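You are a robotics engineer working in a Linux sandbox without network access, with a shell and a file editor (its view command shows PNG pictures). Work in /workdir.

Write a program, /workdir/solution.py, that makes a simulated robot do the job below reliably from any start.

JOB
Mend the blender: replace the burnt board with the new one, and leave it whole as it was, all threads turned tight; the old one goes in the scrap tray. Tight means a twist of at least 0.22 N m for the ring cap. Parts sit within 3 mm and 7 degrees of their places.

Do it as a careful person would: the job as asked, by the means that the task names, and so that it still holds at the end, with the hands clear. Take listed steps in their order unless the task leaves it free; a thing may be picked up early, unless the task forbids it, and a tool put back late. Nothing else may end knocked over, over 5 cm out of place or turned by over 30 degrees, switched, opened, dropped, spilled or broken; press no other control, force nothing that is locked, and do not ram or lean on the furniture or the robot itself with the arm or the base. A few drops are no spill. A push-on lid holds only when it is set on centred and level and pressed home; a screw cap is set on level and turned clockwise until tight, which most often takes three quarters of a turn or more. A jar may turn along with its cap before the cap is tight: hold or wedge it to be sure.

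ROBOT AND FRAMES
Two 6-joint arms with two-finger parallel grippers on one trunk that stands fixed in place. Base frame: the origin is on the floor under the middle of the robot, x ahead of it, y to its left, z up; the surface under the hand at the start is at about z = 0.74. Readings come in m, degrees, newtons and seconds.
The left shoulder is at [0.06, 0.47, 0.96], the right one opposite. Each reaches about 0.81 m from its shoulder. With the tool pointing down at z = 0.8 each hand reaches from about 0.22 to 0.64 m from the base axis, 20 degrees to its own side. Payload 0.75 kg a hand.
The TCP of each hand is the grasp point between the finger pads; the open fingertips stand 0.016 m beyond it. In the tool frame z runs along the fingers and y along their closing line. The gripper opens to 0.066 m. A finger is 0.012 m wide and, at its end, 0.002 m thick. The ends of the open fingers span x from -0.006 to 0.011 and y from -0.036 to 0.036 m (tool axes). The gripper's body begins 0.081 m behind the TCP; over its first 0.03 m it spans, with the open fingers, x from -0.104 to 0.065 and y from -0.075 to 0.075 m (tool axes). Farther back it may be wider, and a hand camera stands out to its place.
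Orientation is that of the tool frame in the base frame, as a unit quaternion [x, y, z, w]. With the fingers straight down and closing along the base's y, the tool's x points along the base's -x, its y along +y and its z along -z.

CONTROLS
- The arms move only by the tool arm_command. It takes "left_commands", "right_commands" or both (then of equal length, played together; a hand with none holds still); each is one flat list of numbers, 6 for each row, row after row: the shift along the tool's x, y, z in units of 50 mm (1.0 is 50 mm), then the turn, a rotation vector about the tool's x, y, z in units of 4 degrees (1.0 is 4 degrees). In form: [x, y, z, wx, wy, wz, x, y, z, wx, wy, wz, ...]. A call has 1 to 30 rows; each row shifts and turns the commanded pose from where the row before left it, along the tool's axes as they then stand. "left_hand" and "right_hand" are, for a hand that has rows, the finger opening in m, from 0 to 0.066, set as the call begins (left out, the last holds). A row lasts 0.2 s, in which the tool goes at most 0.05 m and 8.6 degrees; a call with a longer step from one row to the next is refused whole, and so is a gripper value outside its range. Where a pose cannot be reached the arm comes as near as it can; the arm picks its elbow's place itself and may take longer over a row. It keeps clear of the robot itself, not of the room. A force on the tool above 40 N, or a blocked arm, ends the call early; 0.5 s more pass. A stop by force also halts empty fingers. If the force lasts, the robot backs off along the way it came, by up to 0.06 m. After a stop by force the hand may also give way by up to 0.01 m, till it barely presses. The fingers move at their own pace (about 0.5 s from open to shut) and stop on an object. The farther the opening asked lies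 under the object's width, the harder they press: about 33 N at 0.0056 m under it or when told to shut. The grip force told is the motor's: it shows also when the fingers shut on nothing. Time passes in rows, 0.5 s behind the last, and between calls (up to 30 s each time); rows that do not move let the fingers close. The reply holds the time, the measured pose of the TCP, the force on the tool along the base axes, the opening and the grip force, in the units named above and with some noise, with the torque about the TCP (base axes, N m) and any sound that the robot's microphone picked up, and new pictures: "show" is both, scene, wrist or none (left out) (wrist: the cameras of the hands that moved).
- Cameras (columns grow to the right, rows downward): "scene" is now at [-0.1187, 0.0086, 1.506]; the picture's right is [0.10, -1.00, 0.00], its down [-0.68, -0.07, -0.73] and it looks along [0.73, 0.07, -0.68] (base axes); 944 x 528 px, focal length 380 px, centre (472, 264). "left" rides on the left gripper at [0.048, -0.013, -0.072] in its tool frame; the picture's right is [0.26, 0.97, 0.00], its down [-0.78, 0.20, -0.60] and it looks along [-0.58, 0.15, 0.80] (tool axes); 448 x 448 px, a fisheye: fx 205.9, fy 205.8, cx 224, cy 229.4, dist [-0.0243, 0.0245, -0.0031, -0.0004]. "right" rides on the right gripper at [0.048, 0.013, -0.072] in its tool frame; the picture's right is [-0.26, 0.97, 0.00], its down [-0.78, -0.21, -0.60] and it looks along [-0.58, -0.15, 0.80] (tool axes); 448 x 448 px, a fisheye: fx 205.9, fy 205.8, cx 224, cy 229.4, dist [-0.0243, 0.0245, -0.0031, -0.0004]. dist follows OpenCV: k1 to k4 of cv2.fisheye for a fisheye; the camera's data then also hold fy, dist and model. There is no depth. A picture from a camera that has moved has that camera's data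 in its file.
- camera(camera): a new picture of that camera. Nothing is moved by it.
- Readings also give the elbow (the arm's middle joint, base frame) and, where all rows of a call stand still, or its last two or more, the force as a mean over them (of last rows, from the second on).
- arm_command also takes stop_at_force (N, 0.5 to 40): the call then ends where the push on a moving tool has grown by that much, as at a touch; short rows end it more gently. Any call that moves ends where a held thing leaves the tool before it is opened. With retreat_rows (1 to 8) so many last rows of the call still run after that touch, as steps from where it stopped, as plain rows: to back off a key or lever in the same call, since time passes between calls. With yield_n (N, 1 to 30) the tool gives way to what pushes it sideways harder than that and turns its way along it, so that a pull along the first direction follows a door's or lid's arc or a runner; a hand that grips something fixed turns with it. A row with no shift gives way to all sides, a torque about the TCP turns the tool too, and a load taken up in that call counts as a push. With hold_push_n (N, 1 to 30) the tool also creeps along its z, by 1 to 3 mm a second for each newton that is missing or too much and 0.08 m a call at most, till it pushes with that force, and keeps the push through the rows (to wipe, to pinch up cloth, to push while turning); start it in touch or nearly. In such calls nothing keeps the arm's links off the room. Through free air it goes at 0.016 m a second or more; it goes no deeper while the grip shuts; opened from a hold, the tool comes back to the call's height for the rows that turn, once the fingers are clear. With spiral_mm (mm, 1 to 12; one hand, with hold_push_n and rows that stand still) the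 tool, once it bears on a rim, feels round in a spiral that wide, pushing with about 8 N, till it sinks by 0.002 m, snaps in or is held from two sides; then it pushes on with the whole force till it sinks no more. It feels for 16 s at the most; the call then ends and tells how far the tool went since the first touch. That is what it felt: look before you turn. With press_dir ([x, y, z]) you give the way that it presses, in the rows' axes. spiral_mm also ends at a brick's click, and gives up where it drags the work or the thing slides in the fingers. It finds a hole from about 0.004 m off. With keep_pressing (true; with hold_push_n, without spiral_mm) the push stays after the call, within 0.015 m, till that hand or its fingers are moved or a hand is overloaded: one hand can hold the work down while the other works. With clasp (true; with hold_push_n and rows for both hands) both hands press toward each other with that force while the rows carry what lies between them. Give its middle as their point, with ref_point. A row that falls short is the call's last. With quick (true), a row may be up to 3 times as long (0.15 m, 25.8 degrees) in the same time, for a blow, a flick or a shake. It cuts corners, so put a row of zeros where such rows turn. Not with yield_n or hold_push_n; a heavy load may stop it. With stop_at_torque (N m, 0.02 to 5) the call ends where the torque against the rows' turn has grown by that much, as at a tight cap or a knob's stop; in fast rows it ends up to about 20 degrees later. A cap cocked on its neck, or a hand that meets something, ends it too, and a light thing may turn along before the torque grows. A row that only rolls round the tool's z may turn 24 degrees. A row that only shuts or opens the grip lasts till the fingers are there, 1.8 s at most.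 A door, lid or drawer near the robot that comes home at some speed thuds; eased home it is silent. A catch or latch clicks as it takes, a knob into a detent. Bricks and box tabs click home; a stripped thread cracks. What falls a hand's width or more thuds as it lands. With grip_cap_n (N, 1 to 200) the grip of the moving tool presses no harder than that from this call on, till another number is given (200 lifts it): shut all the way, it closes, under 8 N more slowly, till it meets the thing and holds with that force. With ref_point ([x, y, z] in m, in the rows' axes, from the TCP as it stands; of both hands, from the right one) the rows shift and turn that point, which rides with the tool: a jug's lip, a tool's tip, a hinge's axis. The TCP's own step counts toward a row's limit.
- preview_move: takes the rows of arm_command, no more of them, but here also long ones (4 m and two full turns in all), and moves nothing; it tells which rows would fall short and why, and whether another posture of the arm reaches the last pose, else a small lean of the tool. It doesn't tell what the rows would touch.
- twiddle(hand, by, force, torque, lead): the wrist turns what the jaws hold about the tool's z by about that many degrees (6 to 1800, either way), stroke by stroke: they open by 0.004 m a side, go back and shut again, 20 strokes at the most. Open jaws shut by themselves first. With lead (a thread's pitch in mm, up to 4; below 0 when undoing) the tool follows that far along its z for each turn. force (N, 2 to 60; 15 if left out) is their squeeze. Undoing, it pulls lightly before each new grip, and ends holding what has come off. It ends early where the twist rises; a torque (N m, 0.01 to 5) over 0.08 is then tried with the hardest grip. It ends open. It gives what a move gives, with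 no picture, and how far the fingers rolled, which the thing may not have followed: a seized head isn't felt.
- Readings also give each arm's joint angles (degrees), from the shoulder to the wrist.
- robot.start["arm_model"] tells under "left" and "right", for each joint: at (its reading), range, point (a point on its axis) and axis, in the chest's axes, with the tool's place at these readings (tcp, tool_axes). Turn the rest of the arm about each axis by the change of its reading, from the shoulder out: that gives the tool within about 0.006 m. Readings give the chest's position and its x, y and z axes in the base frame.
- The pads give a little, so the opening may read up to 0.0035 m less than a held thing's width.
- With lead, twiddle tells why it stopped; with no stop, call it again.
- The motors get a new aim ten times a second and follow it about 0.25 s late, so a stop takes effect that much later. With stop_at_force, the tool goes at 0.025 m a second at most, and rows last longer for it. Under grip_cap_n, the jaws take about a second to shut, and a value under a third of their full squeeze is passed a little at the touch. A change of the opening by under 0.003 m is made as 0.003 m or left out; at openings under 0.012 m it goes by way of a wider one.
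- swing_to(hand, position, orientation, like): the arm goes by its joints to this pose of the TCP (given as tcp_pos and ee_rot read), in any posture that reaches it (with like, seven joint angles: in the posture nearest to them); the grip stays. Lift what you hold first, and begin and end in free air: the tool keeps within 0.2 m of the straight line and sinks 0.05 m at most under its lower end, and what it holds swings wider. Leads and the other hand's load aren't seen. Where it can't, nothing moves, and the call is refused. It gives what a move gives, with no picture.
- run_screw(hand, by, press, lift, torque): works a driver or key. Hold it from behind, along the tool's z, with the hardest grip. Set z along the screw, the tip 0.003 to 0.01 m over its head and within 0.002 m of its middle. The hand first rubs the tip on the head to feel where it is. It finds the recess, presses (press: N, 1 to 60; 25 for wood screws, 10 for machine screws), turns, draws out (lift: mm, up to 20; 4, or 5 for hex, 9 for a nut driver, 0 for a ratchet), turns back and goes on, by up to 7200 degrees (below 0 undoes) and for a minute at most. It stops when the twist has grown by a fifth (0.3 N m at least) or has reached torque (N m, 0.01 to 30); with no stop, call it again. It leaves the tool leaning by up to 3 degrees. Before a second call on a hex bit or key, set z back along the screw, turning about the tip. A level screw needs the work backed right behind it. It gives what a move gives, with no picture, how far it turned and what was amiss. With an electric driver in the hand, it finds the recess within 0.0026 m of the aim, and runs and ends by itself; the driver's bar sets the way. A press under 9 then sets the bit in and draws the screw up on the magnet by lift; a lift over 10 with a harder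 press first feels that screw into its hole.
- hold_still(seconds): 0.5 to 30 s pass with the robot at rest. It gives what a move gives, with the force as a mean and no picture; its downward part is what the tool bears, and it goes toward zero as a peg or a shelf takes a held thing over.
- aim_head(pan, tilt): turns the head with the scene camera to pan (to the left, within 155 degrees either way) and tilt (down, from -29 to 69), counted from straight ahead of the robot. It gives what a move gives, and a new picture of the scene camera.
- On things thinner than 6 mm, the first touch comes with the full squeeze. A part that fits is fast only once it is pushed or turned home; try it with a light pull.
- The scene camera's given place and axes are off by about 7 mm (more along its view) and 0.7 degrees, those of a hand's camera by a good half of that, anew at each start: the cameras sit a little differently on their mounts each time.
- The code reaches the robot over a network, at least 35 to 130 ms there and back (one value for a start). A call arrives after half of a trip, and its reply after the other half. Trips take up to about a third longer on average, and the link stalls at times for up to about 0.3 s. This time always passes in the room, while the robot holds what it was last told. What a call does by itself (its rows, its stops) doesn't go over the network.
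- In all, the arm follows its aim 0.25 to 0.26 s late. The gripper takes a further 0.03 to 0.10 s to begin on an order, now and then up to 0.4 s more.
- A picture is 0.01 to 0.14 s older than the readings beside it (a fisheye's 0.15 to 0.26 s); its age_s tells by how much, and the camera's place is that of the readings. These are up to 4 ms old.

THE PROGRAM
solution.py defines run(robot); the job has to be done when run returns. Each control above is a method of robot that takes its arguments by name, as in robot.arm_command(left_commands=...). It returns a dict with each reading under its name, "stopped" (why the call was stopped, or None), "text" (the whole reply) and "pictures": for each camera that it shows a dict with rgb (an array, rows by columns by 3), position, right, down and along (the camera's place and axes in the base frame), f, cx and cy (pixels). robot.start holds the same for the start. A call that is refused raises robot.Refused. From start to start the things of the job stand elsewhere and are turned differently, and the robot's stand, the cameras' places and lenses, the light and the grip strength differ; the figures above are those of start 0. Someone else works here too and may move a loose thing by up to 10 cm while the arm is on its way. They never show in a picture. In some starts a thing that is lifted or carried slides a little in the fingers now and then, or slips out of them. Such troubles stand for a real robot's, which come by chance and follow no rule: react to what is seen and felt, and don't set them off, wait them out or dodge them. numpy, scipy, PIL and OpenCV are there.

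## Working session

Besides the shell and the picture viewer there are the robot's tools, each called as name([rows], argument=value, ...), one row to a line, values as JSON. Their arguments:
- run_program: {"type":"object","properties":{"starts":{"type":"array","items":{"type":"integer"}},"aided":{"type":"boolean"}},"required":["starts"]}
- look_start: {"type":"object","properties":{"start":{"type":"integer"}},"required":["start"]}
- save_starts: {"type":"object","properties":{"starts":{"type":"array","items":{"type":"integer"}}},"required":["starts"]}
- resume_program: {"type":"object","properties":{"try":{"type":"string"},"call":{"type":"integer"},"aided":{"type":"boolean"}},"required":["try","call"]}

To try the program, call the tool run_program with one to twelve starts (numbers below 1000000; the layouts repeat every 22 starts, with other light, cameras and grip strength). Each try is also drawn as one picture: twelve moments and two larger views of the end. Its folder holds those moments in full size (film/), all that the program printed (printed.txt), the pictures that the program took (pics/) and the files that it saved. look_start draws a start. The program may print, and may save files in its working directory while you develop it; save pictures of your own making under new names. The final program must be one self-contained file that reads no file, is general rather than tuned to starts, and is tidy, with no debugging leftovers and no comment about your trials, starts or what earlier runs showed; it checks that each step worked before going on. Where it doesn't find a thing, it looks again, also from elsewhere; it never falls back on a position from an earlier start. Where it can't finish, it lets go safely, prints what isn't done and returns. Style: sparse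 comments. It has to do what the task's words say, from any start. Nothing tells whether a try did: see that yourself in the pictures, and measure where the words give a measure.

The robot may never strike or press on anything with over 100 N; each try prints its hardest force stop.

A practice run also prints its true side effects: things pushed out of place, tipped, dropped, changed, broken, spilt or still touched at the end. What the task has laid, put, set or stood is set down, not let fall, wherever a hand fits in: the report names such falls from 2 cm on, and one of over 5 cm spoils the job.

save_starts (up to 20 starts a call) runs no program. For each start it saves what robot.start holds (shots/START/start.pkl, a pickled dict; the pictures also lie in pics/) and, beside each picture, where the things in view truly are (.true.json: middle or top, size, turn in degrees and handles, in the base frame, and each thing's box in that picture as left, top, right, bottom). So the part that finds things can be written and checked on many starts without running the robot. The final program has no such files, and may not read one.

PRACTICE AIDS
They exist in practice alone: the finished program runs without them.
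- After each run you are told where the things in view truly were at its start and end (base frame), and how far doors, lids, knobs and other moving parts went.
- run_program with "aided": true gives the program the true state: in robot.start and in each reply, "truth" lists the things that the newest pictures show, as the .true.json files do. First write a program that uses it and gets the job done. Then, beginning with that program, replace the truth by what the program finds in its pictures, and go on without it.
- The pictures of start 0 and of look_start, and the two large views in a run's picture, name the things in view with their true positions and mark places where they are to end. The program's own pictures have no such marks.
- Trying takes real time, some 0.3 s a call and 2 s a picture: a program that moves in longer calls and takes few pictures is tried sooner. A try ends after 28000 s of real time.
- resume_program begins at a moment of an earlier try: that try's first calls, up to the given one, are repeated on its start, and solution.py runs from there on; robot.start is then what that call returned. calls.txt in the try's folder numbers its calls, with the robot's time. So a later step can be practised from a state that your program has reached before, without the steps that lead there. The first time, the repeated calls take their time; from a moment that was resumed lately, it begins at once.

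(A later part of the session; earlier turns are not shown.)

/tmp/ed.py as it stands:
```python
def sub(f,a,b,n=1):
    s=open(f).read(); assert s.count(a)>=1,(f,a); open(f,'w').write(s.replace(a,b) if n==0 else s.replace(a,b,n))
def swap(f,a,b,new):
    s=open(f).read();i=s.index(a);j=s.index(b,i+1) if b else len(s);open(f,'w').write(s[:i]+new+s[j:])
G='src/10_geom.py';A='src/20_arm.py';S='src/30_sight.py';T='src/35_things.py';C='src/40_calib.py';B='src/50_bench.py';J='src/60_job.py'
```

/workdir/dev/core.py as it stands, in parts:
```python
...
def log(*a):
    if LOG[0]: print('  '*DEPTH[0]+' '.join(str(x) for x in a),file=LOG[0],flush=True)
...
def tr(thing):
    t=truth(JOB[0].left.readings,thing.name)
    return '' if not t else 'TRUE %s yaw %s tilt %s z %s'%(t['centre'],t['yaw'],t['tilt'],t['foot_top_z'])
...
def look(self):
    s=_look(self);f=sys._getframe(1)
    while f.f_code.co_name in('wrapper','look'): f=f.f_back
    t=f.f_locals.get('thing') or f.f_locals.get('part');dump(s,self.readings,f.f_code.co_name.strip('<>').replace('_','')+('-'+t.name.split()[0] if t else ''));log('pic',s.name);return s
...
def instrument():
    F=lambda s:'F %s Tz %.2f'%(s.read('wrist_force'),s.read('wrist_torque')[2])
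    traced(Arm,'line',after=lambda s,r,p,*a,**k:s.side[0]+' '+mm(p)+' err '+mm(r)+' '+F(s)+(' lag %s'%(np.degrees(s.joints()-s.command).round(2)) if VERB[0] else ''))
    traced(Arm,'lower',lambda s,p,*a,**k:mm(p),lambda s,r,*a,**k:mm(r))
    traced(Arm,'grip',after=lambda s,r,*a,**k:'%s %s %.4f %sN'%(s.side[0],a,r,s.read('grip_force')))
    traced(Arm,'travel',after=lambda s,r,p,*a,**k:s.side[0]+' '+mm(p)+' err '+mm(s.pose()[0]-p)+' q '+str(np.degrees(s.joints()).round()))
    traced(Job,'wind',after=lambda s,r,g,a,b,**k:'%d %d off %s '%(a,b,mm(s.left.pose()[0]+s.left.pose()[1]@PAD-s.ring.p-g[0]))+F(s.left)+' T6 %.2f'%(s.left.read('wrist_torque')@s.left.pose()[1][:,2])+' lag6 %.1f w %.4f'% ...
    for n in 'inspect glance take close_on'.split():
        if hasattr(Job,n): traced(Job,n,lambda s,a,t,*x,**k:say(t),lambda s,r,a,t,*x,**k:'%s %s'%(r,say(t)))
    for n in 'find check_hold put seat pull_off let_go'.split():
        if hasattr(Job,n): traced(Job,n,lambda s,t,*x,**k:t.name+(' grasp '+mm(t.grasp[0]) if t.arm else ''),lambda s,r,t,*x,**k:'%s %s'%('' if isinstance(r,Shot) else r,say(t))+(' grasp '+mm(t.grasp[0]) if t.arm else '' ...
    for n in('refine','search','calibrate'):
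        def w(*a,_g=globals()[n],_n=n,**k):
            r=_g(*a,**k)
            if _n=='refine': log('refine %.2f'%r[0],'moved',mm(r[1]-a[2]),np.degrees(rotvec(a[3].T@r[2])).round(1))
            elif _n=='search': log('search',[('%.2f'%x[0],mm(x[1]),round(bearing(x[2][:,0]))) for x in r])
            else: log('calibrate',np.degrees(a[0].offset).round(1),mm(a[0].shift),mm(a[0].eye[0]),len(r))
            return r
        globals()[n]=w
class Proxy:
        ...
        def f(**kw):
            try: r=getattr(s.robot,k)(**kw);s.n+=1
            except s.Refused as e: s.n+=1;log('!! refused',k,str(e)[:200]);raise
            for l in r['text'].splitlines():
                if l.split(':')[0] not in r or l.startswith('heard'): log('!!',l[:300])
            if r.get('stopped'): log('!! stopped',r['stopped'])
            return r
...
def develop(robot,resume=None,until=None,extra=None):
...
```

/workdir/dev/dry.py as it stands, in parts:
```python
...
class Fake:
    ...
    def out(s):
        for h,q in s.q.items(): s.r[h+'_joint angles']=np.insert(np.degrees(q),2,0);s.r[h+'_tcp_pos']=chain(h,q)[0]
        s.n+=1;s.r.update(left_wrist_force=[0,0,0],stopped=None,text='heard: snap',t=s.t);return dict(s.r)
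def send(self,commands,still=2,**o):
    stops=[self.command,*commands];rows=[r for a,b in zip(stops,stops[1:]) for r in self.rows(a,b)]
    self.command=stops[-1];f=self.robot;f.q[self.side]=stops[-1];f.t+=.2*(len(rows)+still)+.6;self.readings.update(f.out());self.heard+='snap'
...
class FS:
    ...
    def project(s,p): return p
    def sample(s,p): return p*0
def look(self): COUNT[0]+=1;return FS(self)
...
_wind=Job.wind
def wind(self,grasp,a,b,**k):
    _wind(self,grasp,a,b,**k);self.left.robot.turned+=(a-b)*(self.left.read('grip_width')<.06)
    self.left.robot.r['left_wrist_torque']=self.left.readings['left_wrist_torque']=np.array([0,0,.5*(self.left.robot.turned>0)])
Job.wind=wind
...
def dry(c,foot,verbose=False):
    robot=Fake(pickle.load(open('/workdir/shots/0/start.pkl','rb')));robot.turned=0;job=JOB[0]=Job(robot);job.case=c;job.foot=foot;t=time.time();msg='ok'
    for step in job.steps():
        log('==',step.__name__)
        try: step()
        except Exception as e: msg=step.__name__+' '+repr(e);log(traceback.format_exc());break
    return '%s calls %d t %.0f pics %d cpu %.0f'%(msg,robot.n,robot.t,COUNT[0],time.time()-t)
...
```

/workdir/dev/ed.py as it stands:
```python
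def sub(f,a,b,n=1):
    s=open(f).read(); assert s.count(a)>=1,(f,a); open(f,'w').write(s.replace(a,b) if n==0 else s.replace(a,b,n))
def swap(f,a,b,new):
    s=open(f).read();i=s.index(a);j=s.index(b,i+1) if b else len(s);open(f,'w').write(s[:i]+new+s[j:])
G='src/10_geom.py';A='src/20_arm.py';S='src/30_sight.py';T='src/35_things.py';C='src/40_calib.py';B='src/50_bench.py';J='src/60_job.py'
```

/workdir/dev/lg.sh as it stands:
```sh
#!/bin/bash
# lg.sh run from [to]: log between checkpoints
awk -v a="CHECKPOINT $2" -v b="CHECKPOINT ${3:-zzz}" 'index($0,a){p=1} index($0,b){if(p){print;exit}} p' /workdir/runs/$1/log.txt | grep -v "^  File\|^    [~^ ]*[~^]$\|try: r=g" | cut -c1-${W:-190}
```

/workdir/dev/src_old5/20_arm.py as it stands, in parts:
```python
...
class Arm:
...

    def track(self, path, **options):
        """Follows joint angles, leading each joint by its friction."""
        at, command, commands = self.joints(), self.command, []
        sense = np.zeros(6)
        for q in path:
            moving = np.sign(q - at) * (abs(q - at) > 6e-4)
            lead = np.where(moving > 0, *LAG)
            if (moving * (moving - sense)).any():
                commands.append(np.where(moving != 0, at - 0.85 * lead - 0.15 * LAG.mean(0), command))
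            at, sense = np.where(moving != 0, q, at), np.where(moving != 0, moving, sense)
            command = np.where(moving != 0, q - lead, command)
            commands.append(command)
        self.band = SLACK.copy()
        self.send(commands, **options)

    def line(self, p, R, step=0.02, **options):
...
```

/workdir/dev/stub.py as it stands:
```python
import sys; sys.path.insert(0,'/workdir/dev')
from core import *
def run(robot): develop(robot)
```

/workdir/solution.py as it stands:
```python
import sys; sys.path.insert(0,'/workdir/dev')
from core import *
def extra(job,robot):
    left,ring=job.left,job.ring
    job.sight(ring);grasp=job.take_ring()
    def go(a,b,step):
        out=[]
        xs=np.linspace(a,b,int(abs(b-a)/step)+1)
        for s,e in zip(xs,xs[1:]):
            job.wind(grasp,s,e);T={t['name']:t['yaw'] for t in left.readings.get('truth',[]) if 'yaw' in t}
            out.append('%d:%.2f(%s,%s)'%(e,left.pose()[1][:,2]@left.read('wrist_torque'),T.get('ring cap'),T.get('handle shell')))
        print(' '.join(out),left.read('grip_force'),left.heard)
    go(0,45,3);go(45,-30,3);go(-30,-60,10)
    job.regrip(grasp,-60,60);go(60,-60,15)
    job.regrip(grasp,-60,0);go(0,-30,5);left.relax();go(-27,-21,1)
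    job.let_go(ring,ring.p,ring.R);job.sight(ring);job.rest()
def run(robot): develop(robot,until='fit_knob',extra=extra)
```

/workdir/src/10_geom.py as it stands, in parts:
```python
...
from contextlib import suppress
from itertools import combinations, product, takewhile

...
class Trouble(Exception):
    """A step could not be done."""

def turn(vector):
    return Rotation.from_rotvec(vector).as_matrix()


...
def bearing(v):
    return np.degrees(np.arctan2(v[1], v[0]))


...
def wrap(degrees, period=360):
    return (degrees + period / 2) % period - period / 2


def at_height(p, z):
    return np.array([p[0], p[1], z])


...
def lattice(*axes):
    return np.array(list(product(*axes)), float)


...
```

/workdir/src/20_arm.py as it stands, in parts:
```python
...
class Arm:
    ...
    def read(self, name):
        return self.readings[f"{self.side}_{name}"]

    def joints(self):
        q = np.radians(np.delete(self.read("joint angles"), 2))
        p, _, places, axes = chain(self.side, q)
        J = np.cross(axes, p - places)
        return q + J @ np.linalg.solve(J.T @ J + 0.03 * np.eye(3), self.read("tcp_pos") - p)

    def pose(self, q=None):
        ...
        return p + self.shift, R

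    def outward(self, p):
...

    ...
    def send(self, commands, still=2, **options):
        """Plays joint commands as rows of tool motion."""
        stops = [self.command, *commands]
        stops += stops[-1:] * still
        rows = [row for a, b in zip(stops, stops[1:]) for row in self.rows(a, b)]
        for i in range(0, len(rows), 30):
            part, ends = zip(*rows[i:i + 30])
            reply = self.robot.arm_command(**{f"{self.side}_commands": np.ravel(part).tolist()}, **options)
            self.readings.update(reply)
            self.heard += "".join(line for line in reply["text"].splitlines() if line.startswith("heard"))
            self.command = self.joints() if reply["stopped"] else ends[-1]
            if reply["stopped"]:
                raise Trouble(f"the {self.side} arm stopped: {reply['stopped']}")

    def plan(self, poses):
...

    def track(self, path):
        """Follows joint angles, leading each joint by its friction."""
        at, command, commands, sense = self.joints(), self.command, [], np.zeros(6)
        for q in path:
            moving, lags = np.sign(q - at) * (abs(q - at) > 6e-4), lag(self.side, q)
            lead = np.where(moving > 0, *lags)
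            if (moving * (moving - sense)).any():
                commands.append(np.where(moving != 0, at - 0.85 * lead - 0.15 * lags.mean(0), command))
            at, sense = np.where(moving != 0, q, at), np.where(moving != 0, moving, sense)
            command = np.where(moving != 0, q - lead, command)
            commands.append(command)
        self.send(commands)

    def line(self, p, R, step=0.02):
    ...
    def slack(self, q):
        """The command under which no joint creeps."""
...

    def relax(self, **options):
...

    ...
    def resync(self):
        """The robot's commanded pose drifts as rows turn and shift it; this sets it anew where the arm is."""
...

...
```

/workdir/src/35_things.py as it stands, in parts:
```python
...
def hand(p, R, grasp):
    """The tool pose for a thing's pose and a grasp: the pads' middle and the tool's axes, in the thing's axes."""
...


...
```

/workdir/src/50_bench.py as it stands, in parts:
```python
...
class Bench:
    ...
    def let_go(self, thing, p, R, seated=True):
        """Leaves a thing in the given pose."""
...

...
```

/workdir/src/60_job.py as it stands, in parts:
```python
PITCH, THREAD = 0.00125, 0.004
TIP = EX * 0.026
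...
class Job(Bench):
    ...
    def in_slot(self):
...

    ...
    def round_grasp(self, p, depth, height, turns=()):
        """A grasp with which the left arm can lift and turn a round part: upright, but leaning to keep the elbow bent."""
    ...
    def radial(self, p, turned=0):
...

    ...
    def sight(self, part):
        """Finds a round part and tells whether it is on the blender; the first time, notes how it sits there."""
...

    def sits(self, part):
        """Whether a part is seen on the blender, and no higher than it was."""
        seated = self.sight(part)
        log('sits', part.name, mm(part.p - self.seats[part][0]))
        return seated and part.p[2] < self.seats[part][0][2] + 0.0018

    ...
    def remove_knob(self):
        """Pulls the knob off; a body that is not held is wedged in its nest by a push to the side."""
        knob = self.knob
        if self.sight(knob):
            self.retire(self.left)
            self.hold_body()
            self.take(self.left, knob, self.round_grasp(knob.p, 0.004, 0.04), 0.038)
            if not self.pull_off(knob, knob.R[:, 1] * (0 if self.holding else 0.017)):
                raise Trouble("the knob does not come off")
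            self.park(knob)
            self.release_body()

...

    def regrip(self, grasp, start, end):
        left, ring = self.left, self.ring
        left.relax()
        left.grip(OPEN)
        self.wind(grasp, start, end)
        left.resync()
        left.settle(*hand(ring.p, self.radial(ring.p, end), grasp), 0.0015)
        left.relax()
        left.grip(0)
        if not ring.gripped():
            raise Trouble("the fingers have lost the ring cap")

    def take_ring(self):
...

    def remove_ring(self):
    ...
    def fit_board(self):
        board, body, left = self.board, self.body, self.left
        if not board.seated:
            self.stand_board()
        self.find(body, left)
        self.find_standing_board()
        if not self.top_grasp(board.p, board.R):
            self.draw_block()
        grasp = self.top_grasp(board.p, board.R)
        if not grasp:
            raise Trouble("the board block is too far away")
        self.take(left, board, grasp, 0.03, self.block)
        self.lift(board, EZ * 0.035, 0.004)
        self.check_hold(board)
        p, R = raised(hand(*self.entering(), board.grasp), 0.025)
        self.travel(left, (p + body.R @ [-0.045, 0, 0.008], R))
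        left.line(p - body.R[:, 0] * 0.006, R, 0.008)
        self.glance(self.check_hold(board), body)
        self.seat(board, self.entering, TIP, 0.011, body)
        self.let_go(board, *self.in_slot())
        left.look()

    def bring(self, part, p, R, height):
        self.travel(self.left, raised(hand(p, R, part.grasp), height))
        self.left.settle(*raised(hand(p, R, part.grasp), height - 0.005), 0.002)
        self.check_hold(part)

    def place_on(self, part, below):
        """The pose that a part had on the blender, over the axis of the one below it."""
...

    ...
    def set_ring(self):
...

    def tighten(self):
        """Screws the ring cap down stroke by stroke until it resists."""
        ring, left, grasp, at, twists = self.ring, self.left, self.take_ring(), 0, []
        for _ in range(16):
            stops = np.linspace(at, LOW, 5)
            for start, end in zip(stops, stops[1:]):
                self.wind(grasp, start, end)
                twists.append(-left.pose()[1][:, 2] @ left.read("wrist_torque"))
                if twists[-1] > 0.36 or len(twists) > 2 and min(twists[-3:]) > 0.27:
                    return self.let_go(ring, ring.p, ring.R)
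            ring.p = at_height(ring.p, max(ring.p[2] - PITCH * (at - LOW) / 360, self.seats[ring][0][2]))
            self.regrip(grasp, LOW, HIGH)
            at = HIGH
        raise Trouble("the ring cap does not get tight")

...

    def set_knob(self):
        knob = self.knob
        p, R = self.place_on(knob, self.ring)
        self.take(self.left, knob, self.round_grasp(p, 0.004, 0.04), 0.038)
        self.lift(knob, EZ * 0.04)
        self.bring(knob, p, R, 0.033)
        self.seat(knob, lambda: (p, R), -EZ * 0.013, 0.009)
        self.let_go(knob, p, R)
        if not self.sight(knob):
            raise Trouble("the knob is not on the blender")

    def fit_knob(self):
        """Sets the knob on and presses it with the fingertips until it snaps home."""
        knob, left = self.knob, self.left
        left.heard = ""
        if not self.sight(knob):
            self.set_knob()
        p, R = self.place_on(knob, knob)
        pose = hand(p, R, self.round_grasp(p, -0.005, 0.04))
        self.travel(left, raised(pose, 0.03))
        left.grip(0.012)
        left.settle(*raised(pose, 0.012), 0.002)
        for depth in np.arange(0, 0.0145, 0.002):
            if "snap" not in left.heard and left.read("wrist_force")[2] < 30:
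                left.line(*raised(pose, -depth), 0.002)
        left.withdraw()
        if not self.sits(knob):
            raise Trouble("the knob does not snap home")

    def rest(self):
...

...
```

```bash
cd /workdir; cp dev/stub.py solution.py; python - <<'E'
import sys; sys.path.insert(0,'dev')
from ed import *
sub(G,'''def turn(vector)''','''class Resistance(Trouble):
    """A turn was stopped by the torque against it."""


def turn(vector)''')
sub(A,'''raise Trouble(f"the {self.side} arm stopped: {reply['stopped']}")''','''raise (Resistance if "torque" in reply["stopped"] else Trouble)(f"{self.side} arm: {reply['stopped']}")''')
sub(A,"def track(self, path):","def track(self, path, **options):")
sub(A,"        self.send(commands)\n","        self.send(commands, **options)\n")
swap(J,"    def wind(","    def regrip(",'''    def wind(self, grasp, start, end, step=6, **options):
        """Turns the hand about the ring cap's axis."""
        angles = np.linspace(start, end, int(abs(end - start) / step) + 2)[1:]
        self.left.track(self.left.plan([hand(self.ring.p, self.radial(self.ring.p, a), grasp) for a in angles]), **options)

''')
swap(J,"    def tighten(","    def set_knob(",'''    def screw(self, grasp, start):
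        """Turns the ring cap slowly clockwise, to the stroke's end or until it resists firmly; returns the angle reached."""
        left = self.left
        with suppress(Resistance):
            for a, b in pairwise(np.linspace(start, LOW, 4)):
                twist = -left.pose()[1][:, 2] @ left.read("wrist_torque")
                if twist > FIRM + 0.05:
                    return a
                self.wind(grasp, a, b, 2, stop_at_torque=float(np.clip(FIRM + 0.05 - twist, 0.1, FIRM)))
        return wrap(bearing(left.pose()[1] @ grasp[1][0]) - left.outward(self.ring.p))

    def tighten(self):
        """Screws the ring cap down until it resists in two grips running, then eases the body off the nest's key."""
        ring, grasp, start, resisted = self.ring, self.take_ring(), 0, False
        for _ in range(18):
            end = self.screw(grasp, start)
            if resisted and end > start - 20:
                self.left.relax()
                self.wind(grasp, end, end + 3, 1)
                return self.let_go(ring, ring.p, ring.R)
            ring.p = at_height(ring.p, max(ring.p[2] - PITCH * (start - end) / 360, self.seats[ring][0][2]))
            self.regrip(grasp, end, HIGH)
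            start, resisted = HIGH, end > LOW + 5
        raise Trouble("the ring cap does not get tight")

    def fit_ring(self):
        if not self.sight(self.ring):
            self.set_ring()
        self.tighten()
        if not self.sits(self.ring, 0.0025):
            self.remove_ring()
            raise Trouble("the ring cap does not go all the way down")

''')
sub(J,"PITCH, THREAD = 0.00125, 0.004","PITCH, THREAD, FIRM = 0.00125, 0.004, 0.3")
sub(G,"import combinations, product,","import combinations, pairwise, product,")
sub(J,"def sits(self, part):","def sits(self, part, margin=0.0018):")
sub(J,"self.seats[part][0][2] + 0.0018","self.seats[part][0][2] + margin")
sub(J,"        knob, left = self.knob, self.left\n        left.heard = \"\"\n","        knob, left = self.knob, self.left\n")
sub(J,"        knob = self.knob\n        p, R = self.place_on(knob, self.ring)\n","        knob, self.left.heard = self.knob, \"\"\n        p, R = self.place_on(knob, self.ring)\n")
sub(J,"if not self.sits(knob):","if not self.sits(knob, 0.0025 if \"snap\" in left.heard else 0.0008):")
sub(J,"""        self.let_go(board, *self.in_slot())
        left.look()
""","""        self.let_go(board, *self.in_slot())
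        shot, foot = left.look(), lattice((0.003, 0.006, 0.009), (-0.011, -0.008, 0.008, 0.011), [0]) @ board.R.T + board.p
        red, green, _ = np.median(shot.sample(shot.project(foot[None]))[0], axis=0)
        log('mounted', red, green)
        if green < 1.2 * red:
            board.p, board.seated = at_height(board.p, board.rest), False
            raise Trouble("the new board is not in the slot")
""")
sub('dev/core.py',"lambda s,r,g,a,b,**k:'%d %d off","lambda s,r,g,a,b,*x,**k:tr(s.ring)[25:40]+tr(s.shell)[25:40]+'%d %d off")
sub('dev/dry.py',"def wind(self,grasp,a,b,**k):\n    _wind(self,grasp,a,b,**k)","def wind(self,grasp,a,b,*x,**k):\n    _wind(self,grasp,a,b,*x,**k)")
sub('dev/dry.py',"def sample(s,p): return p*0","def sample(s,p): return p*0+[0,1,0]")
sub('dev/dry.py',"s.r.update(left_wrist_force","s.r.setdefault('left_wrist_torque',[0,0,0]);s.r.update(left_wrist_force")
sub('dev/dry.py',"np.array([0,0,.5*(self.left.robot.turned>0)])","np.array([0,0,.5*(self.left.robot.turned>0)]);\n    if self.left.robot.turned>0 and a>b and k: _wind(self,grasp,b,a);raise Resistance()")
E
for n in 0 4; do timeout 280 python dev/dry.py $n | tail -3; done
```

```text
0 [0.42 0.07] [ 0.519 -0.025] 126.0 ok calls 540 t 1506 pics 100 cpu 11
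4 [0.52 0.17] [0.637 0.351] -24.0 ok calls 547 t 1470 pics 101 cpu 9
```

resume_program(try="057_start4", call=695, aided=true)

```text
start 4: the program ran to its end; ended at 2338 s after 413 calls; force stops 1, the hardest at 40 N; side effects: none; picture: runs/060_start4/film.png
truly, at the start (base frame, m): new board middle [0.637, 0.351, 0.75], turned -114.0 degrees; handle shell middle [0.52, 0.17, 0.903], turned -90.0 degrees; ring cap middle [0.52, 0.17, 0.947], turned -90.0 degrees; top knob middle [0.52, 0.17, 0.96], turned -90.0 degrees; scrap tray top [0.56, -0.13, 0.744], turned -90.0 degrees; blender body middle [0.52, 0.17, 0.854], turned -90.0 degrees
truly, at the end (base frame, m): handle shell middle [0.52, 0.17, 0.903], turned -90.0 degrees; ring cap middle [0.52, 0.17, 0.947], turned 114.0 degrees; top knob middle [0.52, 0.17, 0.96], turned -87.0 degrees; burnt board middle [0.565, -0.126, 0.749], turned -116.0 degrees; scrap tray top [0.56, -0.13, 0.744], turned -90.0 degrees
resuming ('058_start4', 'fit_ring')
fit_ring: left arm: stopped in row 19 (left hand): the held thing left the tool; the commanded pose is now the measured one
fit_ring: left arm: stopped in row 11 (left hand): the force on the tool passed its limit at 40 N (the readings are from after the stop); the commanded pose is now the measured one
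fit_knob: the knob is not where it was
fit_knob: the knob does not snap home
DONE 2337.6 1108 32
```

```bash
cd /workdir; W=200 bash dev/lg.sh 060_start4 fit_ring fit_knob | grep  "^wind\|!!\|sits\|let_go ->\|CHECK" | cut -c1-200
```

```text
== CHECKPOINT fit_ring call 695 t 1388.7 real 1 cpu 0
let_go -> None ring cap (525.1 171.3 955.7)[yaw -32.6 z [ 0.  0. 90.]] TRUE [0.52, 0.17, 0.951] yaw 176.0 tilt 0 z [0.945, 0.957]
wind ->  yaw 156.0 tiltyaw -89.0 tilt 0 -20 off (0.3 -0.5 -2.6) F [-8.7, 4.9, -0.1] Tz 0.04 T6 -0.03 lag6 0.1 w 0.0493
wind ->  yaw 136.0 tiltyaw -90.0 tilt -20 -40 off (-0.2 -0.8 -3.6) F [1.0, -1.8, 4.6] Tz 0.00 T6 -0.03 lag6 0.4 w 0.0493
wind ->  yaw 116.0 tiltyaw -91.0 tilt -40 -60 off (-0.4 -0.2 -3.3) F [-15.9, 6.2, -0.3] Tz 0.11 T6 -0.07 lag6 0.1 w 0.0493
wind -> yaw 116.0 tilt yaw -90.0 tilt -60 60 off (1.8 -1.4 -0.4) F [-13.2, 10.0, -3.5] Tz -0.06 T6 0.02 lag6 -0.4 w 0.0661
wind ->  yaw 76.0 tilt  yaw -91.0 tilt60 20 off (-0.8 -1.7 1.1) F [9.9, -7.2, -1.3] Tz 0.04 T6 -0.04 lag6 0.7 w 0.0493
wind -> yaw 37.0 tilt 1 yaw -91.0 tilt20 -20 off (-0.7 -2.1 1.5) F [-13.5, 8.0, 0.5] Tz 0.11 T6 -0.14 lag6 1.0 w 0.0493
wind -> yaw -3.0 tilt 1 yaw -91.0 tilt-20 -60 off (-1.1 -2.5 1.1) F [-1.4, 0.0, 6.2] Tz -0.01 T6 -0.05 lag6 0.7 w 0.0493
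wind -> aw -2.0 tilt 0 yaw -89.0 tilt -59 60 off (-0.4 -1.1 0.1) F [-1.5, 0.9, 0.7] Tz -0.01 T6 0.04 lag6 0.2 w 0.0661
wind -> yaw -42.0 tilt  yaw -91.0 tilt60 20 off (-0.5 -0.3 0.2) F [13.2, -10.1, 2.5] Tz 0.06 T6 -0.06 lag6 0.6 w 0.0493
wind -> aw -82.0 tilt 0yaw -91.0 tilt 20 -20 off (-0.3 -1.1 0.1) F [-12.1, 6.8, -0.3] Tz 0.10 T6 -0.10 lag6 0.7 w 0.0493
wind -> aw -122.0 tilt yaw -91.0 tilt -20 -60 off (-1.0 -1.7 -0.1) F [-10.0, 4.8, 1.0] Tz 0.11 T6 -0.13 lag6 0.6 w 0.0493
wind -> aw -122.0 tilt yaw -91.0 tilt -59 60 off (0.2 -2.2 -0.9) F [-12.5, 10.2, -4.0] Tz -0.06 T6 0.02 lag6 -0.1 w 0.0661
wind -> aw -161.0 tilt yaw -91.0 tilt 60 20 off (-0.2 -0.8 -1.1) F [13.9, -10.8, 1.1] Tz 0.07 T6 -0.07 lag6 0.7 w 0.0493
wind -> aw 159.0 tilt 0yaw -91.0 tilt 20 -20 off (-0.4 -1.2 -0.9) F [-11.3, 6.2, 0.2] Tz 0.07 T6 -0.07 lag6 0.7 w 0.0493
wind -> yaw 118.0 tilt yaw -91.0 tilt -20 -60 off (-0.7 -1.3 -0.9) F [1.6, -0.5, 3.7] Tz 0.04 T6 -0.05 lag6 0.4 w 0.0493
wind -> yaw 118.0 tilt yaw -91.0 tilt -59 60 off (0.1 -0.7 -0.8) F [-12.7, 10.5, -3.6] Tz -0.07 T6 0.03 lag6 -0.0 w 0.0661
wind -> ] yaw 79.0 tilt] yaw -91.0 til60 20 off (-0.8 -1.1 1.3) F [11.1, -8.4, -1.5] Tz 0.05 T6 -0.04 lag6 0.7 w 0.0493
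wind ->  yaw 39.0 tilt  yaw -91.0 tilt20 -20 off (-0.4 -1.6 1.3) F [-4.5, 2.4, 2.7] Tz 0.08 T6 -0.11 lag6 0.6 w 0.0493
wind -> yaw -1.0 tilt 0yaw -91.0 tilt -20 -60 off (-0.7 -1.3 1.0) F [-2.6, 0.3, 5.5] Tz 0.07 T6 -0.12 lag6 0.7 w 0.0493
wind -> yaw -1.0 tilt 0yaw -91.0 tilt -59 60 off (0.2 -0.9 -0.2) F [-13.3, 9.4, -3.7] Tz -0.03 T6 -0.01 lag6 -0.0 w 0.0661
wind ->  yaw -41.0 tiltyaw -91.0 tilt 60 20 off (-1.0 -0.5 1.2) F [13.3, -9.7, 2.7] Tz 0.09 T6 -0.08 lag6 0.3 w 0.0493
wind ->  yaw -82.0 tilt yaw -91.0 tilt20 -20 off (-0.9 -2.1 1.4) F [-0.5, 0.5, 7.0] Tz 0.03 T6 -0.07 lag6 0.4 w 0.0493
wind ->  yaw -121.0 til yaw -91.0 tilt-20 -60 off (-0.6 -1.6 1.1) F [-7.4, 4.2, 3.2] Tz 0.10 T6 -0.15 lag6 1.0 w 0.0493
wind -> yaw -119.0 tiltyaw -89.0 tilt -59 60 off (0.2 -1.2 -1.3) F [-13.4, 9.7, -4.1] Tz -0.08 T6 0.04 lag6 -0.0 w 0.0661
wind -> yaw -159.0 tiltyaw -91.0 tilt 60 20 off (-0.3 0.0 1.6) F [6.1, -4.5, 0.4] Tz 0.05 T6 -0.04 lag6 0.1 w 0.0498
wind -> ] yaw 160.0 til yaw -91.0 tilt20 -20 off (-0.3 -2.1 1.7) F [-7.9, 3.8, 1.3] Tz 0.06 T6 -0.07 lag6 0.4 w 0.0498
wind ->  yaw 120.0 tilt yaw -91.0 tilt-20 -60 off (-0.9 -1.5 1.6) F [-14.4, 7.9, 0.3] Tz 0.05 T6 -0.07 lag6 0.6 w 0.0496
wind -> yaw 120.0 tilt yaw -91.0 tilt -59 60 off (-0.1 -1.1 -1.7) F [-8.0, 5.3, -1.4] Tz -0.02 T6 0.01 lag6 0.2 w 0.0655
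wind ->  yaw 80.0 tilt  yaw -91.0 tilt60 20 off (-0.6 -1.6 2.5) F [9.1, -7.2, 0.1] Tz 0.09 T6 -0.12 lag6 0.4 w 0.0496
wind -> ] yaw 40.0 tilt] yaw -91.0 til20 -20 off (-1.3 -2.3 2.3) F [0.7, -1.8, 8.5] Tz 0.10 T6 -0.17 lag6 0.5 w 0.0496
wind -> ] yaw -1.0 tilt] yaw -91.0 til-20 -60 off (-1.8 -1.9 2.2) F [-13.2, 6.8, -0.1] Tz 0.09 T6 -0.14 lag6 0.7 w 0.0493
wind -> yaw -1.0 tilt 0yaw -91.0 tilt -59 60 off (-0.4 -1.7 -0.4) F [-11.5, 8.7, -2.8] Tz -0.05 T6 0.02 lag6 -0.0 w 0.0661
wind -> yaw -40.0 tilt yaw -91.0 tilt 60 20 off (-0.2 -0.7 0.3) F [6.5, -2.7, 0.1] Tz 0.01 T6 0.00 lag6 0.5 w 0.0496
wind -> yaw -80.0 tilt yaw -91.0 tilt 20 -20 off (-0.4 -1.6 0.1) F [-0.3, -0.8, 5.4] Tz 0.07 T6 -0.10 lag6 1.0 w 0.0496
wind -> yaw -120.0 tiltyaw -91.0 tilt -20 -60 off (-0.7 -1.9 0.1) F [-11.4, 5.4, -0.6] Tz 0.10 T6 -0.11 lag6 0.8 w 0.0496
wind -> yaw -120.0 tilt yaw -91.0 tilt-59 60 off (0.4 -1.6 -0.2) F [-13.4, 10.7, -3.9] Tz -0.04 T6 -0.00 lag6 -0.2 w 0.0661
wind -> ] yaw -160.0 ti] yaw -91.0 til60 20 off (-1.0 -1.5 0.1) F [12.7, -9.9, 0.0] Tz 0.09 T6 -0.09 lag6 0.7 w 0.0496
wind ->  yaw 160.0 tiltyaw -92.0 tilt 20 -20 off (-1.1 -1.3 -0.2) F [-12.9, 7.7, 1.1] Tz 0.13 T6 -0.13 lag6 0.8 w 0.0496
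wind ->  yaw 122.0 tilt] yaw -92.0 til-20 -60 off (-0.3 -0.5 -0.2) F [-14.4, 6.5, -0.3] Tz 0.81 T6 -0.75 lag6 2.8 w 0.0493
wind -> yaw 123.0 tilt yaw -91.0 tilt -57 60 off (0.6 -1.0 -0.8) F [0.1, 0.6, 1.3] Tz 0.02 T6 0.01 lag6 -0.1 w 0.0661
wind -> ] yaw 113.0 til] yaw -93.0 til60 20 off (-1.4 1.0 0.0) F [10.7, -9.4, 3.3] Tz 0.83 T6 -0.77 lag6 2.9 w 0.0496
wind -> yaw 113.0 tilt yaw -92.0 tilt 20 60 off (1.2 -0.1 0.4) F [-13.4, 10.5, -4.2] Tz -0.03 T6 0.00 lag6 -0.7 w 0.0655
wind -> ] yaw 116.0 til] yaw -89.0 til60 20 off (4.2 1.4 2.3) F [10.4, -6.0, -6.3] Tz 0.18 T6 -0.16 lag6 0.6 w 0.0445
!! stopped stopped in row 19 (left hand): the held thing left the tool; the commanded pose is now the measured one
wind -> ] yaw 113.0 til] yaw -92.0 til0 -20 off (1.5 -0.5 -2.1) F [-5.7, 1.6, 0.1] Tz 0.61 T6 -0.61 lag6 2.5 w 0.0504
wind -> yaw 113.0 tilt yaw -91.0 tilt -20 60 off (-0.1 -0.7 -0.4) F [-13.5, 10.4, -3.7] Tz -0.06 T6 0.02 lag6 0.1 w 0.0661
wind -> ] yaw 116.0 til] yaw -89.0 til60 20 off (5.4 1.3 4.4) F [21.0, -11.7, 0.6] Tz 0.20 T6 -0.20 lag6 0.7 w 0.0412
!! stopped stopped in row 11 (left hand): the force on the tool passed its limit at 40 N (the readings are from after the stop); the commanded pose is now the measured one
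wind -> ] yaw 112.0 til] yaw -92.0 til0 -20 off (2.0 0.7 -1.8) F [-4.1, 2.0, -0.2] Tz 0.58 T6 -0.59 lag6 2.5 w 0.0504
wind -> yaw 113.0 tilt yaw -91.0 tilt -20 60 off (-0.3 0.1 -1.2) F [-12.1, 10.1, -3.4] Tz -0.07 T6 0.04 lag6 -0.5 w 0.0661
!! stopped stopped in row 8 (left hand): the torque grew by the amount asked; the commanded pose is now the measured one
wind -> yaw 114.0 tilt aw -90.0 tilt 054 57 off (-1.0 -0.5 6.4) F [-14.5, 10.8, -9.1] Tz -0.07 T6 0.06 lag6 -0.5 w 0.0493
let_go -> None ring cap (525.8 171.8 952.3)[yaw -32.6 z [-0.1 -0.  89.9]] TRUE [0.52, 0.17, 0.947] yaw 113.0 tilt 0 z [0.941, 0.953]
sits ring cap (-0.3 -0.3 0.3)
== CHECKPOINT fit_knob call 969 t 2052.9 real 409 cpu 3
```

```bash
cd /workdir; awk '$1>695{d=$2-p; if(d>4.4) printf "%s:%.1f ", $1,d} {p=$2}' runs/060_start4/calls.txt; echo; W=200 bash dev/lg.sh 060_start4 fit_knob | grep -v "search\|travel\|grip ->\|^find ->\|  inspect [a-z]\|^ *glance [a-z]\|pic \|refine\|^    line" | sed -n '22,80p' | cut -c1-150
```

```text
696:6.7 701:6.7 705:4.5 721:4.8 737:4.5 741:6.7 763:4.6 764:5.5 768:5.6 774:5.6 775:7.5 776:5.8 779:5.6 784:9.6 785:6.2 786:5.6 789:5.5 795:9.2 796:7.2 797:5.6 800:5.5 805:8.0 806:6.8 807:5.6 810:5.3 815:5.4 816:9.2 817:5.6 820:5.6 825:9.7 826:5.9 827:5.6 830:5.6 836:9.8 837:6.8 838:5.6 841:5.8 846:8.8 847:6.6 848:5.6 851:5.6 856:9.1 857:6.2 858:5.6 861:5.6 866:7.0 874:10.4 875:5.1 884:4.5 888:6.7 907:4.6 915:5.8 925:4.5 929:6.8 948:5.6 966:6.7 970:6.7 975:6.7 979:4.5 992:4.5 996:6.7 1000:6.9 1005:6.8 1009:4.5 1025:4.7 1040:4.5 1044:6.8 1062:4.5 1066:6.7 1078:6.6 1083:6.7 1099:4.5 1103:6.6 1107:4.4 
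  line -> l (460.2 639.7 778.7) err (-0.8 -0.9 0.5) F [1.3, -0.1, 4.2] Tz 0.00
  lower (460.2 639.7 760.7)
  lower -> (-0.0)
take -> None knob (459.1 639.4 752.7)[yaw 13.4 z [-0. -0. 90.]] TRUE [0.457, 0.637, 0.747] yaw -42.0 tilt 0 z [0.741, 0.754]
line -> l (461.1 638.8 800.8) err (-0.3 -0.3 -0.2) F [0.9, -0.5, -6.8] Tz 0.04
line -> l (526.2 169.6 1002.1) err (0.6 -0.6 -0.3) F [-12.1, 8.0, -3.3] Tz -0.02
check_hold knob grasp (0.7 -1.2 -3.8)
check_hold ->  knob (525.9 169.4 996.4)[yaw -32.6 z [ 0.2 -0.2 89.7]] TRUE [0.521, 0.167, 0.989] yaw -88.0 tilt 0 z [0.983, 0.996] grasp (-0.0 -0.1 -5
seat knob grasp (-0.0 -0.1 -5.0)
  line -> l (526.2 170.7 987.9) err (-0.3 0.2 -0.3) F [14.4, -9.3, 2.9] Tz 0.02
  lower (526.2 170.7 972.9)
  lower -> (2.3)
seat -> None knob (525.9 169.4 996.4)[yaw -32.6 z [ 0.2 -0.2 89.7]] TRUE [0.521, 0.17, 0.961] yaw -88.0 tilt 1 z [0.954, 0.968] grasp (-0.0 -0.1 -5.0)
let_go knob grasp (-0.0 -0.1 -5.0)
let_go -> None knob (525.2 171.5 965.9)[yaw -32.7 z [ 0.  0. 90.]] TRUE [0.52, 0.17, 0.961] yaw -88.0 tilt 0 z [0.955, 0.968]
find knob
  inspect -> True knob (525.0 171.5 967.5)[yaw -32.7 z [ 0.1 -0.  89.9]] TRUE [0.52, 0.17, 0.961] yaw -88.0 tilt 0 z [0.955, 0.968]
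line -> l (525.4 171.3 994.9) err (-0.8 0.6 -1.8) F [2.2, 0.2, 4.1] Tz -0.02
line -> l (525.9 170.9 982.9) err (-0.1 -0.0 3.4) F [-3.5, 2.6, 6.0] Tz 0.03
line -> l (525.9 170.9 980.9) err (1.1 -0.4 5.2) F [2.7, -2.4, 9.8] Tz 0.01
line -> l (525.9 170.9 978.9) err (1.6 -0.2 7.2) F [-1.2, 0.5, 10.8] Tz 0.01
line -> l (525.9 170.9 976.9) err (3.3 -1.5 9.1) F [2.6, -1.2, 15.1] Tz 0.00
line -> l (525.9 170.9 974.9) err (2.7 -1.6 11.2) F [2.2, -0.9, 12.1] Tz -0.01
line -> l (525.9 170.9 972.9) err (2.3 -0.9 12.7) F [8.2, -5.5, 18.7] Tz -0.03
line -> l (525.9 170.9 970.9) err (2.7 -1.3 14.9) F [3.2, -3.5, 19.3] Tz -0.06
line -> l (525.9 170.9 968.9) err (3.4 -1.9 17.0) F [2.3, -1.2, 16.9] Tz 0.00
line -> l (525.9 170.9 1012.9) err (1.1 -1.0 4.3) F [0.3, 1.2, -5.4] Tz -0.01
find knob
  inspect -> True knob (524.9 171.6 967.6)[yaw -32.7 z [ 0.1 -0.  89.9]] TRUE [0.52, 0.17, 0.961] yaw -88.0 tilt 0 z [0.955, 0.968]
sits knob (-0.4 0.1 1.7)
Traceback (most recent call last):
core.Trouble: the knob does not snap home

line -> l (509.4 176.3 1035.7) err (0.6 0.2 -1.3) F [12.9, -9.3, 4.9] Tz -0.01
line -> r (330.5 -542.5 1080.0) err (-0.6 0.3 -2.1) F [-6.8, 2.0, -4.8] Tz 0.00
find knob
  inspect -> True knob (525.2 171.4 967.1)[yaw -32.7 z [ 0.1 -0.  89.9]] TRUE [0.52, 0.17, 0.961] yaw -88.0 tilt 0 z [0.955, 0.968]
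line -> l (526.2 170.8 994.9) err (0.1 0.1 -0.9) F [1.7, -1.3, 4.6] Tz -0.04
line -> l (526.2 170.8 982.9) err (1.5 -0.2 3.1) F [8.3, -4.5, 14.1] Tz -0.04
line -> l (526.2 170.8 980.9) err (-0.1 0.2 5.7) F [5.6, -3.6, -0.7] Tz 0.03
line -> l (526.2 170.8 978.9) err (0.6 -0.8 7.4) F [-3.9, 2.3, 8.7] Tz 0.03
line -> l (526.2 170.8 976.9) err (1.4 -0.6 9.2) F [1.4, -1.3, 12.5] Tz 0.01
line -> l (526.2 170.8 974.9) err (1.7 -0.2 11.1) F [-0.7, 0.7, 14.1] Tz -0.04
!! heard: snap
line -> l (526.2 170.8 972.9) err (1.8 -0.9 12.3) F [-6.5, 5.1, 10.4] Tz -0.02
line -> l (526.2 170.8 1012.9) err (-1.0 0.1 -0.1) F [0.6, -0.7, -5.4] Tz 0.03
find knob
  inspect -> True knob (525.0 171.9 966.7)[yaw -32.7 z [ 0.  0. 90.]] TRUE [0.52, 0.17, 0.96] yaw -87.0 tilt 0 z [0.954, 0.967]
sits knob (-0.2 0.4 0.8)
== CHECKPOINT rest call 1106 t 2332.4 real 526 cpu 6
```

```bash
cd /workdir; cat > solution.py <<'E'
import sys; sys.path.insert(0,'/workdir/dev')
from core import *
def extra(job,robot):
    left,ring=job.left,job.ring
    left.command=left.slack(left.joints());left.resync()
    ring.p=np.array([.5259,.172,.9522]);ring.arm=left;ring.width=.0493
    grasp=job.round_grasp(job.seats[ring][0],0.005,0.04,STROKE);print(grasp, job.seats[ring][0])
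    def go(a,b,step):
        out=[]
        xs=np.linspace(a,b,int(abs(b-a)/step)+1)
        for s,e in zip(xs,xs[1:]):
            job.wind(grasp,s,e);T={t['name']:t['yaw'] for t in left.readings.get('truth',[]) if 'yaw' in t}
            out.append('%d:%.2f(%s,%s)'%(e,left.pose()[1][:,2]@left.read('wrist_torque'),T.get('ring cap'),T.get('handle shell')))
        print(' '.join(out),left.read('grip_force'),left.heard)
    go(-20,-50,10);go(-50,-62,2)
    ring.p=ring.p+EZ*.002
    job.regrip(grasp,-62,60);go(60,36,2)
    job.regrip(grasp,36,60);go(60,44,2)
    job.let_go(ring,ring.p,ring.R);job.sight(ring);job.rest()
def run(robot): develop(robot,resume=('060_start4','fit_ring'),until='fit_ring',extra=extra)
E
```

```text
(no output)
```

resume_program(try="060_start4", call=857, aided=true)

```text
start 4: the program ran to its end; ended at 1917 s after 57 calls; force stops 0; side effects: none; picture: runs/061_start4/film.png
truly, at the start (base frame, m): new board middle [0.637, 0.351, 0.75], turned -114.0 degrees; handle shell middle [0.52, 0.17, 0.903], turned -90.0 degrees; ring cap middle [0.52, 0.17, 0.947], turned -90.0 degrees; top knob middle [0.52, 0.17, 0.96], turned -90.0 degrees; scrap tray top [0.56, -0.13, 0.744], turned -90.0 degrees; blender body middle [0.52, 0.17, 0.854], turned -90.0 degrees
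truly, at the end (base frame, m): handle shell middle [0.52, 0.17, 0.903], turned -92.0 degrees; ring cap middle [0.52, 0.17, 0.947], turned 120.0 degrees; top knob middle [0.517, 0.578, 0.746], turned -44.0 degrees; burnt board middle [0.565, -0.126, 0.749], turned -116.0 degrees; scrap tray top [0.56, -0.13, 0.744], turned -90.0 degrees
(array([-0.   , -0.   , -0.005]), array([[-0.9903,  0.    ,  0.1392],
       [ 0.    ,  1.    ,  0.    ],
       [-0.1392,  0.    , -0.9903]])) [0.5255 0.1718 0.9517]
-30:-0.30(151.0,-92.0) -40:-0.51(141.0,-92.0) -50:-0.58(131.0,-92.0) 27.2 heard: pop
-52:-0.60(130.0,-92.0) -54:-0.58(128.0,-92.0) -56:-0.64(126.0,-92.0) -58:-0.78(124.0,-93.0) -60:-0.99(123.0,-93.0) -62:-0.70(121.0,-93.0) 27.0 heard: pop
58:-0.29(121.0,-92.0) 56:-0.69(121.0,-93.0) 54:-0.73(121.0,-93.0) 52:-0.67(121.0,-93.0) 50:-0.66(121.0,-92.0) 48:-0.60(120.0,-92.0) 46:-0.41(121.0,-92.0) 44:-0.47(120.0,-92.0) 42:-0.38(121.0,-92.0) 40:-0.31(121.0,-92.0) 38:-0.25(121.0,-92.0) 36:-0.18(121.0,-92.0) 26.3 heard: pop
58:-0.47(120.0,-92.0) 56:-0.68(120.0,-93.0) 54:-0.71(120.0,-93.0) 52:-0.69(120.0,-93.0) 50:-0.64(120.0,-93.0) 48:-0.53(120.0,-92.0) 46:-0.49(120.0,-92.0) 44:-0.47(120.0,-92.0) 26.6 heard: pop
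DONE 1916.7 752 2
```

```bash
cd /workdir; grep CHECKPOINT runs/055_start4/log.txt; cat > dev/exp_ring.py <<'E'
from core import *
def tools(job):
    left,ring=job.left,job.ring
    def go(grasp,a,b,step):
        out=[]
        xs=np.linspace(a,b,int(abs(b-a)/step)+1)
        for s,e in zip(xs,xs[1:]):
            job.wind(grasp,s,e);T={t['name']:t['yaw'] for t in left.readings.get('truth',[]) if 'yaw' in t}
            out.append('%d:%.2f(%d,%d,%s)'%(e,left.pose()[1][:,2]@left.read('wrist_torque'),T.get('ring cap',0),T.get('handle shell',0),str(T.get('blender body',''))[:3]))
        print(' '.join(out),left.read('grip_force'),left.read('grip_width'),'z %.1f'%(1e3*(left.pose()[0]+left.pose()[1]@PAD-ring.p)[2]),left.heard)
    def take(depth):
        job.sight(ring);ring.R=job.radial(ring.p);grasp=job.round_grasp(job.seats[ring][0],depth,0.04,STROKE);job.take(left,ring,grasp,.052);return grasp
    return go,take
E
cat > solution.py <<'E'
import sys; sys.path.insert(0,'/workdir/dev')
from exp_ring import *
def extra(job,robot):
    go,take=tools(job);g=take(.003)
    go(g,0,-24,3);job.regrip(g,-24,-24);go(g,-24,57,3);job.regrip(g,57,57);go(g,57,-24,3)
    job.let_go(job.ring,job.ring.p,job.ring.R);job.rest()
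def run(robot): develop(robot,until='remove_ring',extra=extra)
E
```

```text
== CHECKPOINT survey call 0 t 0.0 real 0 cpu 0
== CHECKPOINT stand_board call 111 t 238.9 real 116 cpu 15
== CHECKPOINT remove_knob call 193 t 397.3 real 188 cpu 17
== CHECKPOINT remove_ring call 252 t 513.1 real 271 cpu 18
== CHECKPOINT remove_shell call 416 t 851.5 real 435 cpu 20
== CHECKPOINT remove_burnt call 452 t 917.2 real 463 cpu 21
== CHECKPOINT scrap_burnt call 485 t 973.3 real 485 cpu 22
```

resume_program(try="055_start4", call=252, aided=true)

```text
start 4: the program ran to its end; ended at 667 s after 104 calls; force stops 0; side effects: none; picture: runs/062_start4/film.png
truly, at the start (base frame, m): new board middle [0.637, 0.351, 0.75], turned -114.0 degrees; handle shell middle [0.52, 0.17, 0.903], turned -90.0 degrees; ring cap middle [0.52, 0.17, 0.947], turned -90.0 degrees; top knob middle [0.52, 0.17, 0.96], turned -90.0 degrees; scrap tray top [0.56, -0.13, 0.744], turned -90.0 degrees; blender body middle [0.52, 0.17, 0.854], turned -90.0 degrees
truly, at the end (base frame, m): new board middle [0.685, 0.344, 0.771], turned 76.0 degrees; handle shell middle [0.52, 0.17, 0.903], turned -93.0 degrees; ring cap middle [0.52, 0.17, 0.947], turned -111.0 degrees; top knob middle [0.517, 0.578, 0.746], turned -44.0 degrees; scrap tray top [0.56, -0.13, 0.744], turned -90.0 degrees
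resuming ('055_start4', 'remove_ring')
-3:-0.04(-93,-93,-93) -6:-0.54(-94,-94,-94) -9:-0.86(-96,-94,-94) -12:-0.61(-98,-94,-94) -15:-0.67(-100,-94,-94) -18:-0.70(-102,-94,-94) -21:-0.58(-105,-94,-94) -24:-0.54(-108,-94,-94) 27.0 0.0504 z -7.2 heard: pop
-21:0.01(-104,-90,-90) -18:0.09(-102,-87,-87) -15:0.31(-101,-87,-87) -12:0.25(-101,-87,-87) -9:0.37(-101,-87,-87) -6:0.45(-98,-87,-87) -3:0.28(-95,-87,-87) 0:0.28(-92,-87,-87) 3:0.20(-89,-87,-87) 6:0.20(-86,-87,-87) 9:0.10(-82,-87,-87) 12:0.06(-79,-87,-87) 15:0.07(-76,-87,-87) 18:0.05(-73,-87,-87) 21:0.09(-70,-87,-87) 24:0.08(-67,-87,-87) 27:0.11(-64,-87,-87) 30:0.07(-61,-87,-87) 33:0.11(-58,-87,-87) 36:0.07(-55,-87,-87) 39:0.08(-52,-87,-87) 42:0.07(-49,-87,-87) 45:0.08(-46,-87,-87) 48:0.08(-43,-87,-87) 51:0.14(-40,-87,-87) 54:0.11(-37,-87,-87) 57:0.10(-34,-87,-87) 24.3 0.0496 z -3.1 heard: pop
54:-0.03(-36,-89,-89) 51:0.03(-39,-92,-92) 48:-0.09(-42,-93,-93) 45:-0.07(-45,-93,-93) 42:-0.07(-48,-93,-93) 39:-0.09(-51,-93,-93) 36:-0.09(-54,-93,-93) 33:-0.01(-58,-93,-93) 30:-0.06(-60,-93,-93) 27:-0.07(-63,-93,-93) 24:-0.10(-66,-93,-93) 21:-0.04(-69,-93,-93) 18:-0.01(-72,-93,-93) 15:-0.06(-75,-93,-93) 12:-0.09(-78,-93,-93) 9:-0.07(-81,-93,-93) 6:-0.08(-84,-93,-93) 3:-0.09(-87,-93,-93) 0:-0.19(-90,-93,-93) -3:-0.20(-93,-93,-93) -6:-0.29(-96,-93,-93) -9:-0.33(-99,-93,-93) -12:-0.40(-101,-93,-93) -15:-0.45(-104,-94,-93) -18:-0.51(-107,-94,-94) -21:-0.55(-109,-94,-94) -24:-0.73(-112,-94,-94) 27.5 0.0496 z -3.7 heard: pop
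DONE 667.4 356 3
```

```bash
cd /workdir; cat > solution.py <<'E'
import sys; sys.path.insert(0,'/workdir/dev')
from exp_ring import *
def extra(job,robot):
    go,take=tools(job);g=take(.002)
    go(g,0,60,6);job.regrip(g,60,60);go(g,60,-12,3)
    job.regrip(g,-12,-60);go(g,-60,60,20);job.regrip(g,60,-60);go(g,-60,60,40);job.regrip(g,60,60);go(g,60,-60,30);job.regrip(g,-60,60);go(g,60,-20,20);job.regrip(g,-20,60);go(g,60,0,3)
    job.let_go(job.ring,job.ring.p,job.ring.R);job.rest()
def run(robot): develop(robot,until='fit_knob',extra=extra)
E
```

```text
(no output)
```

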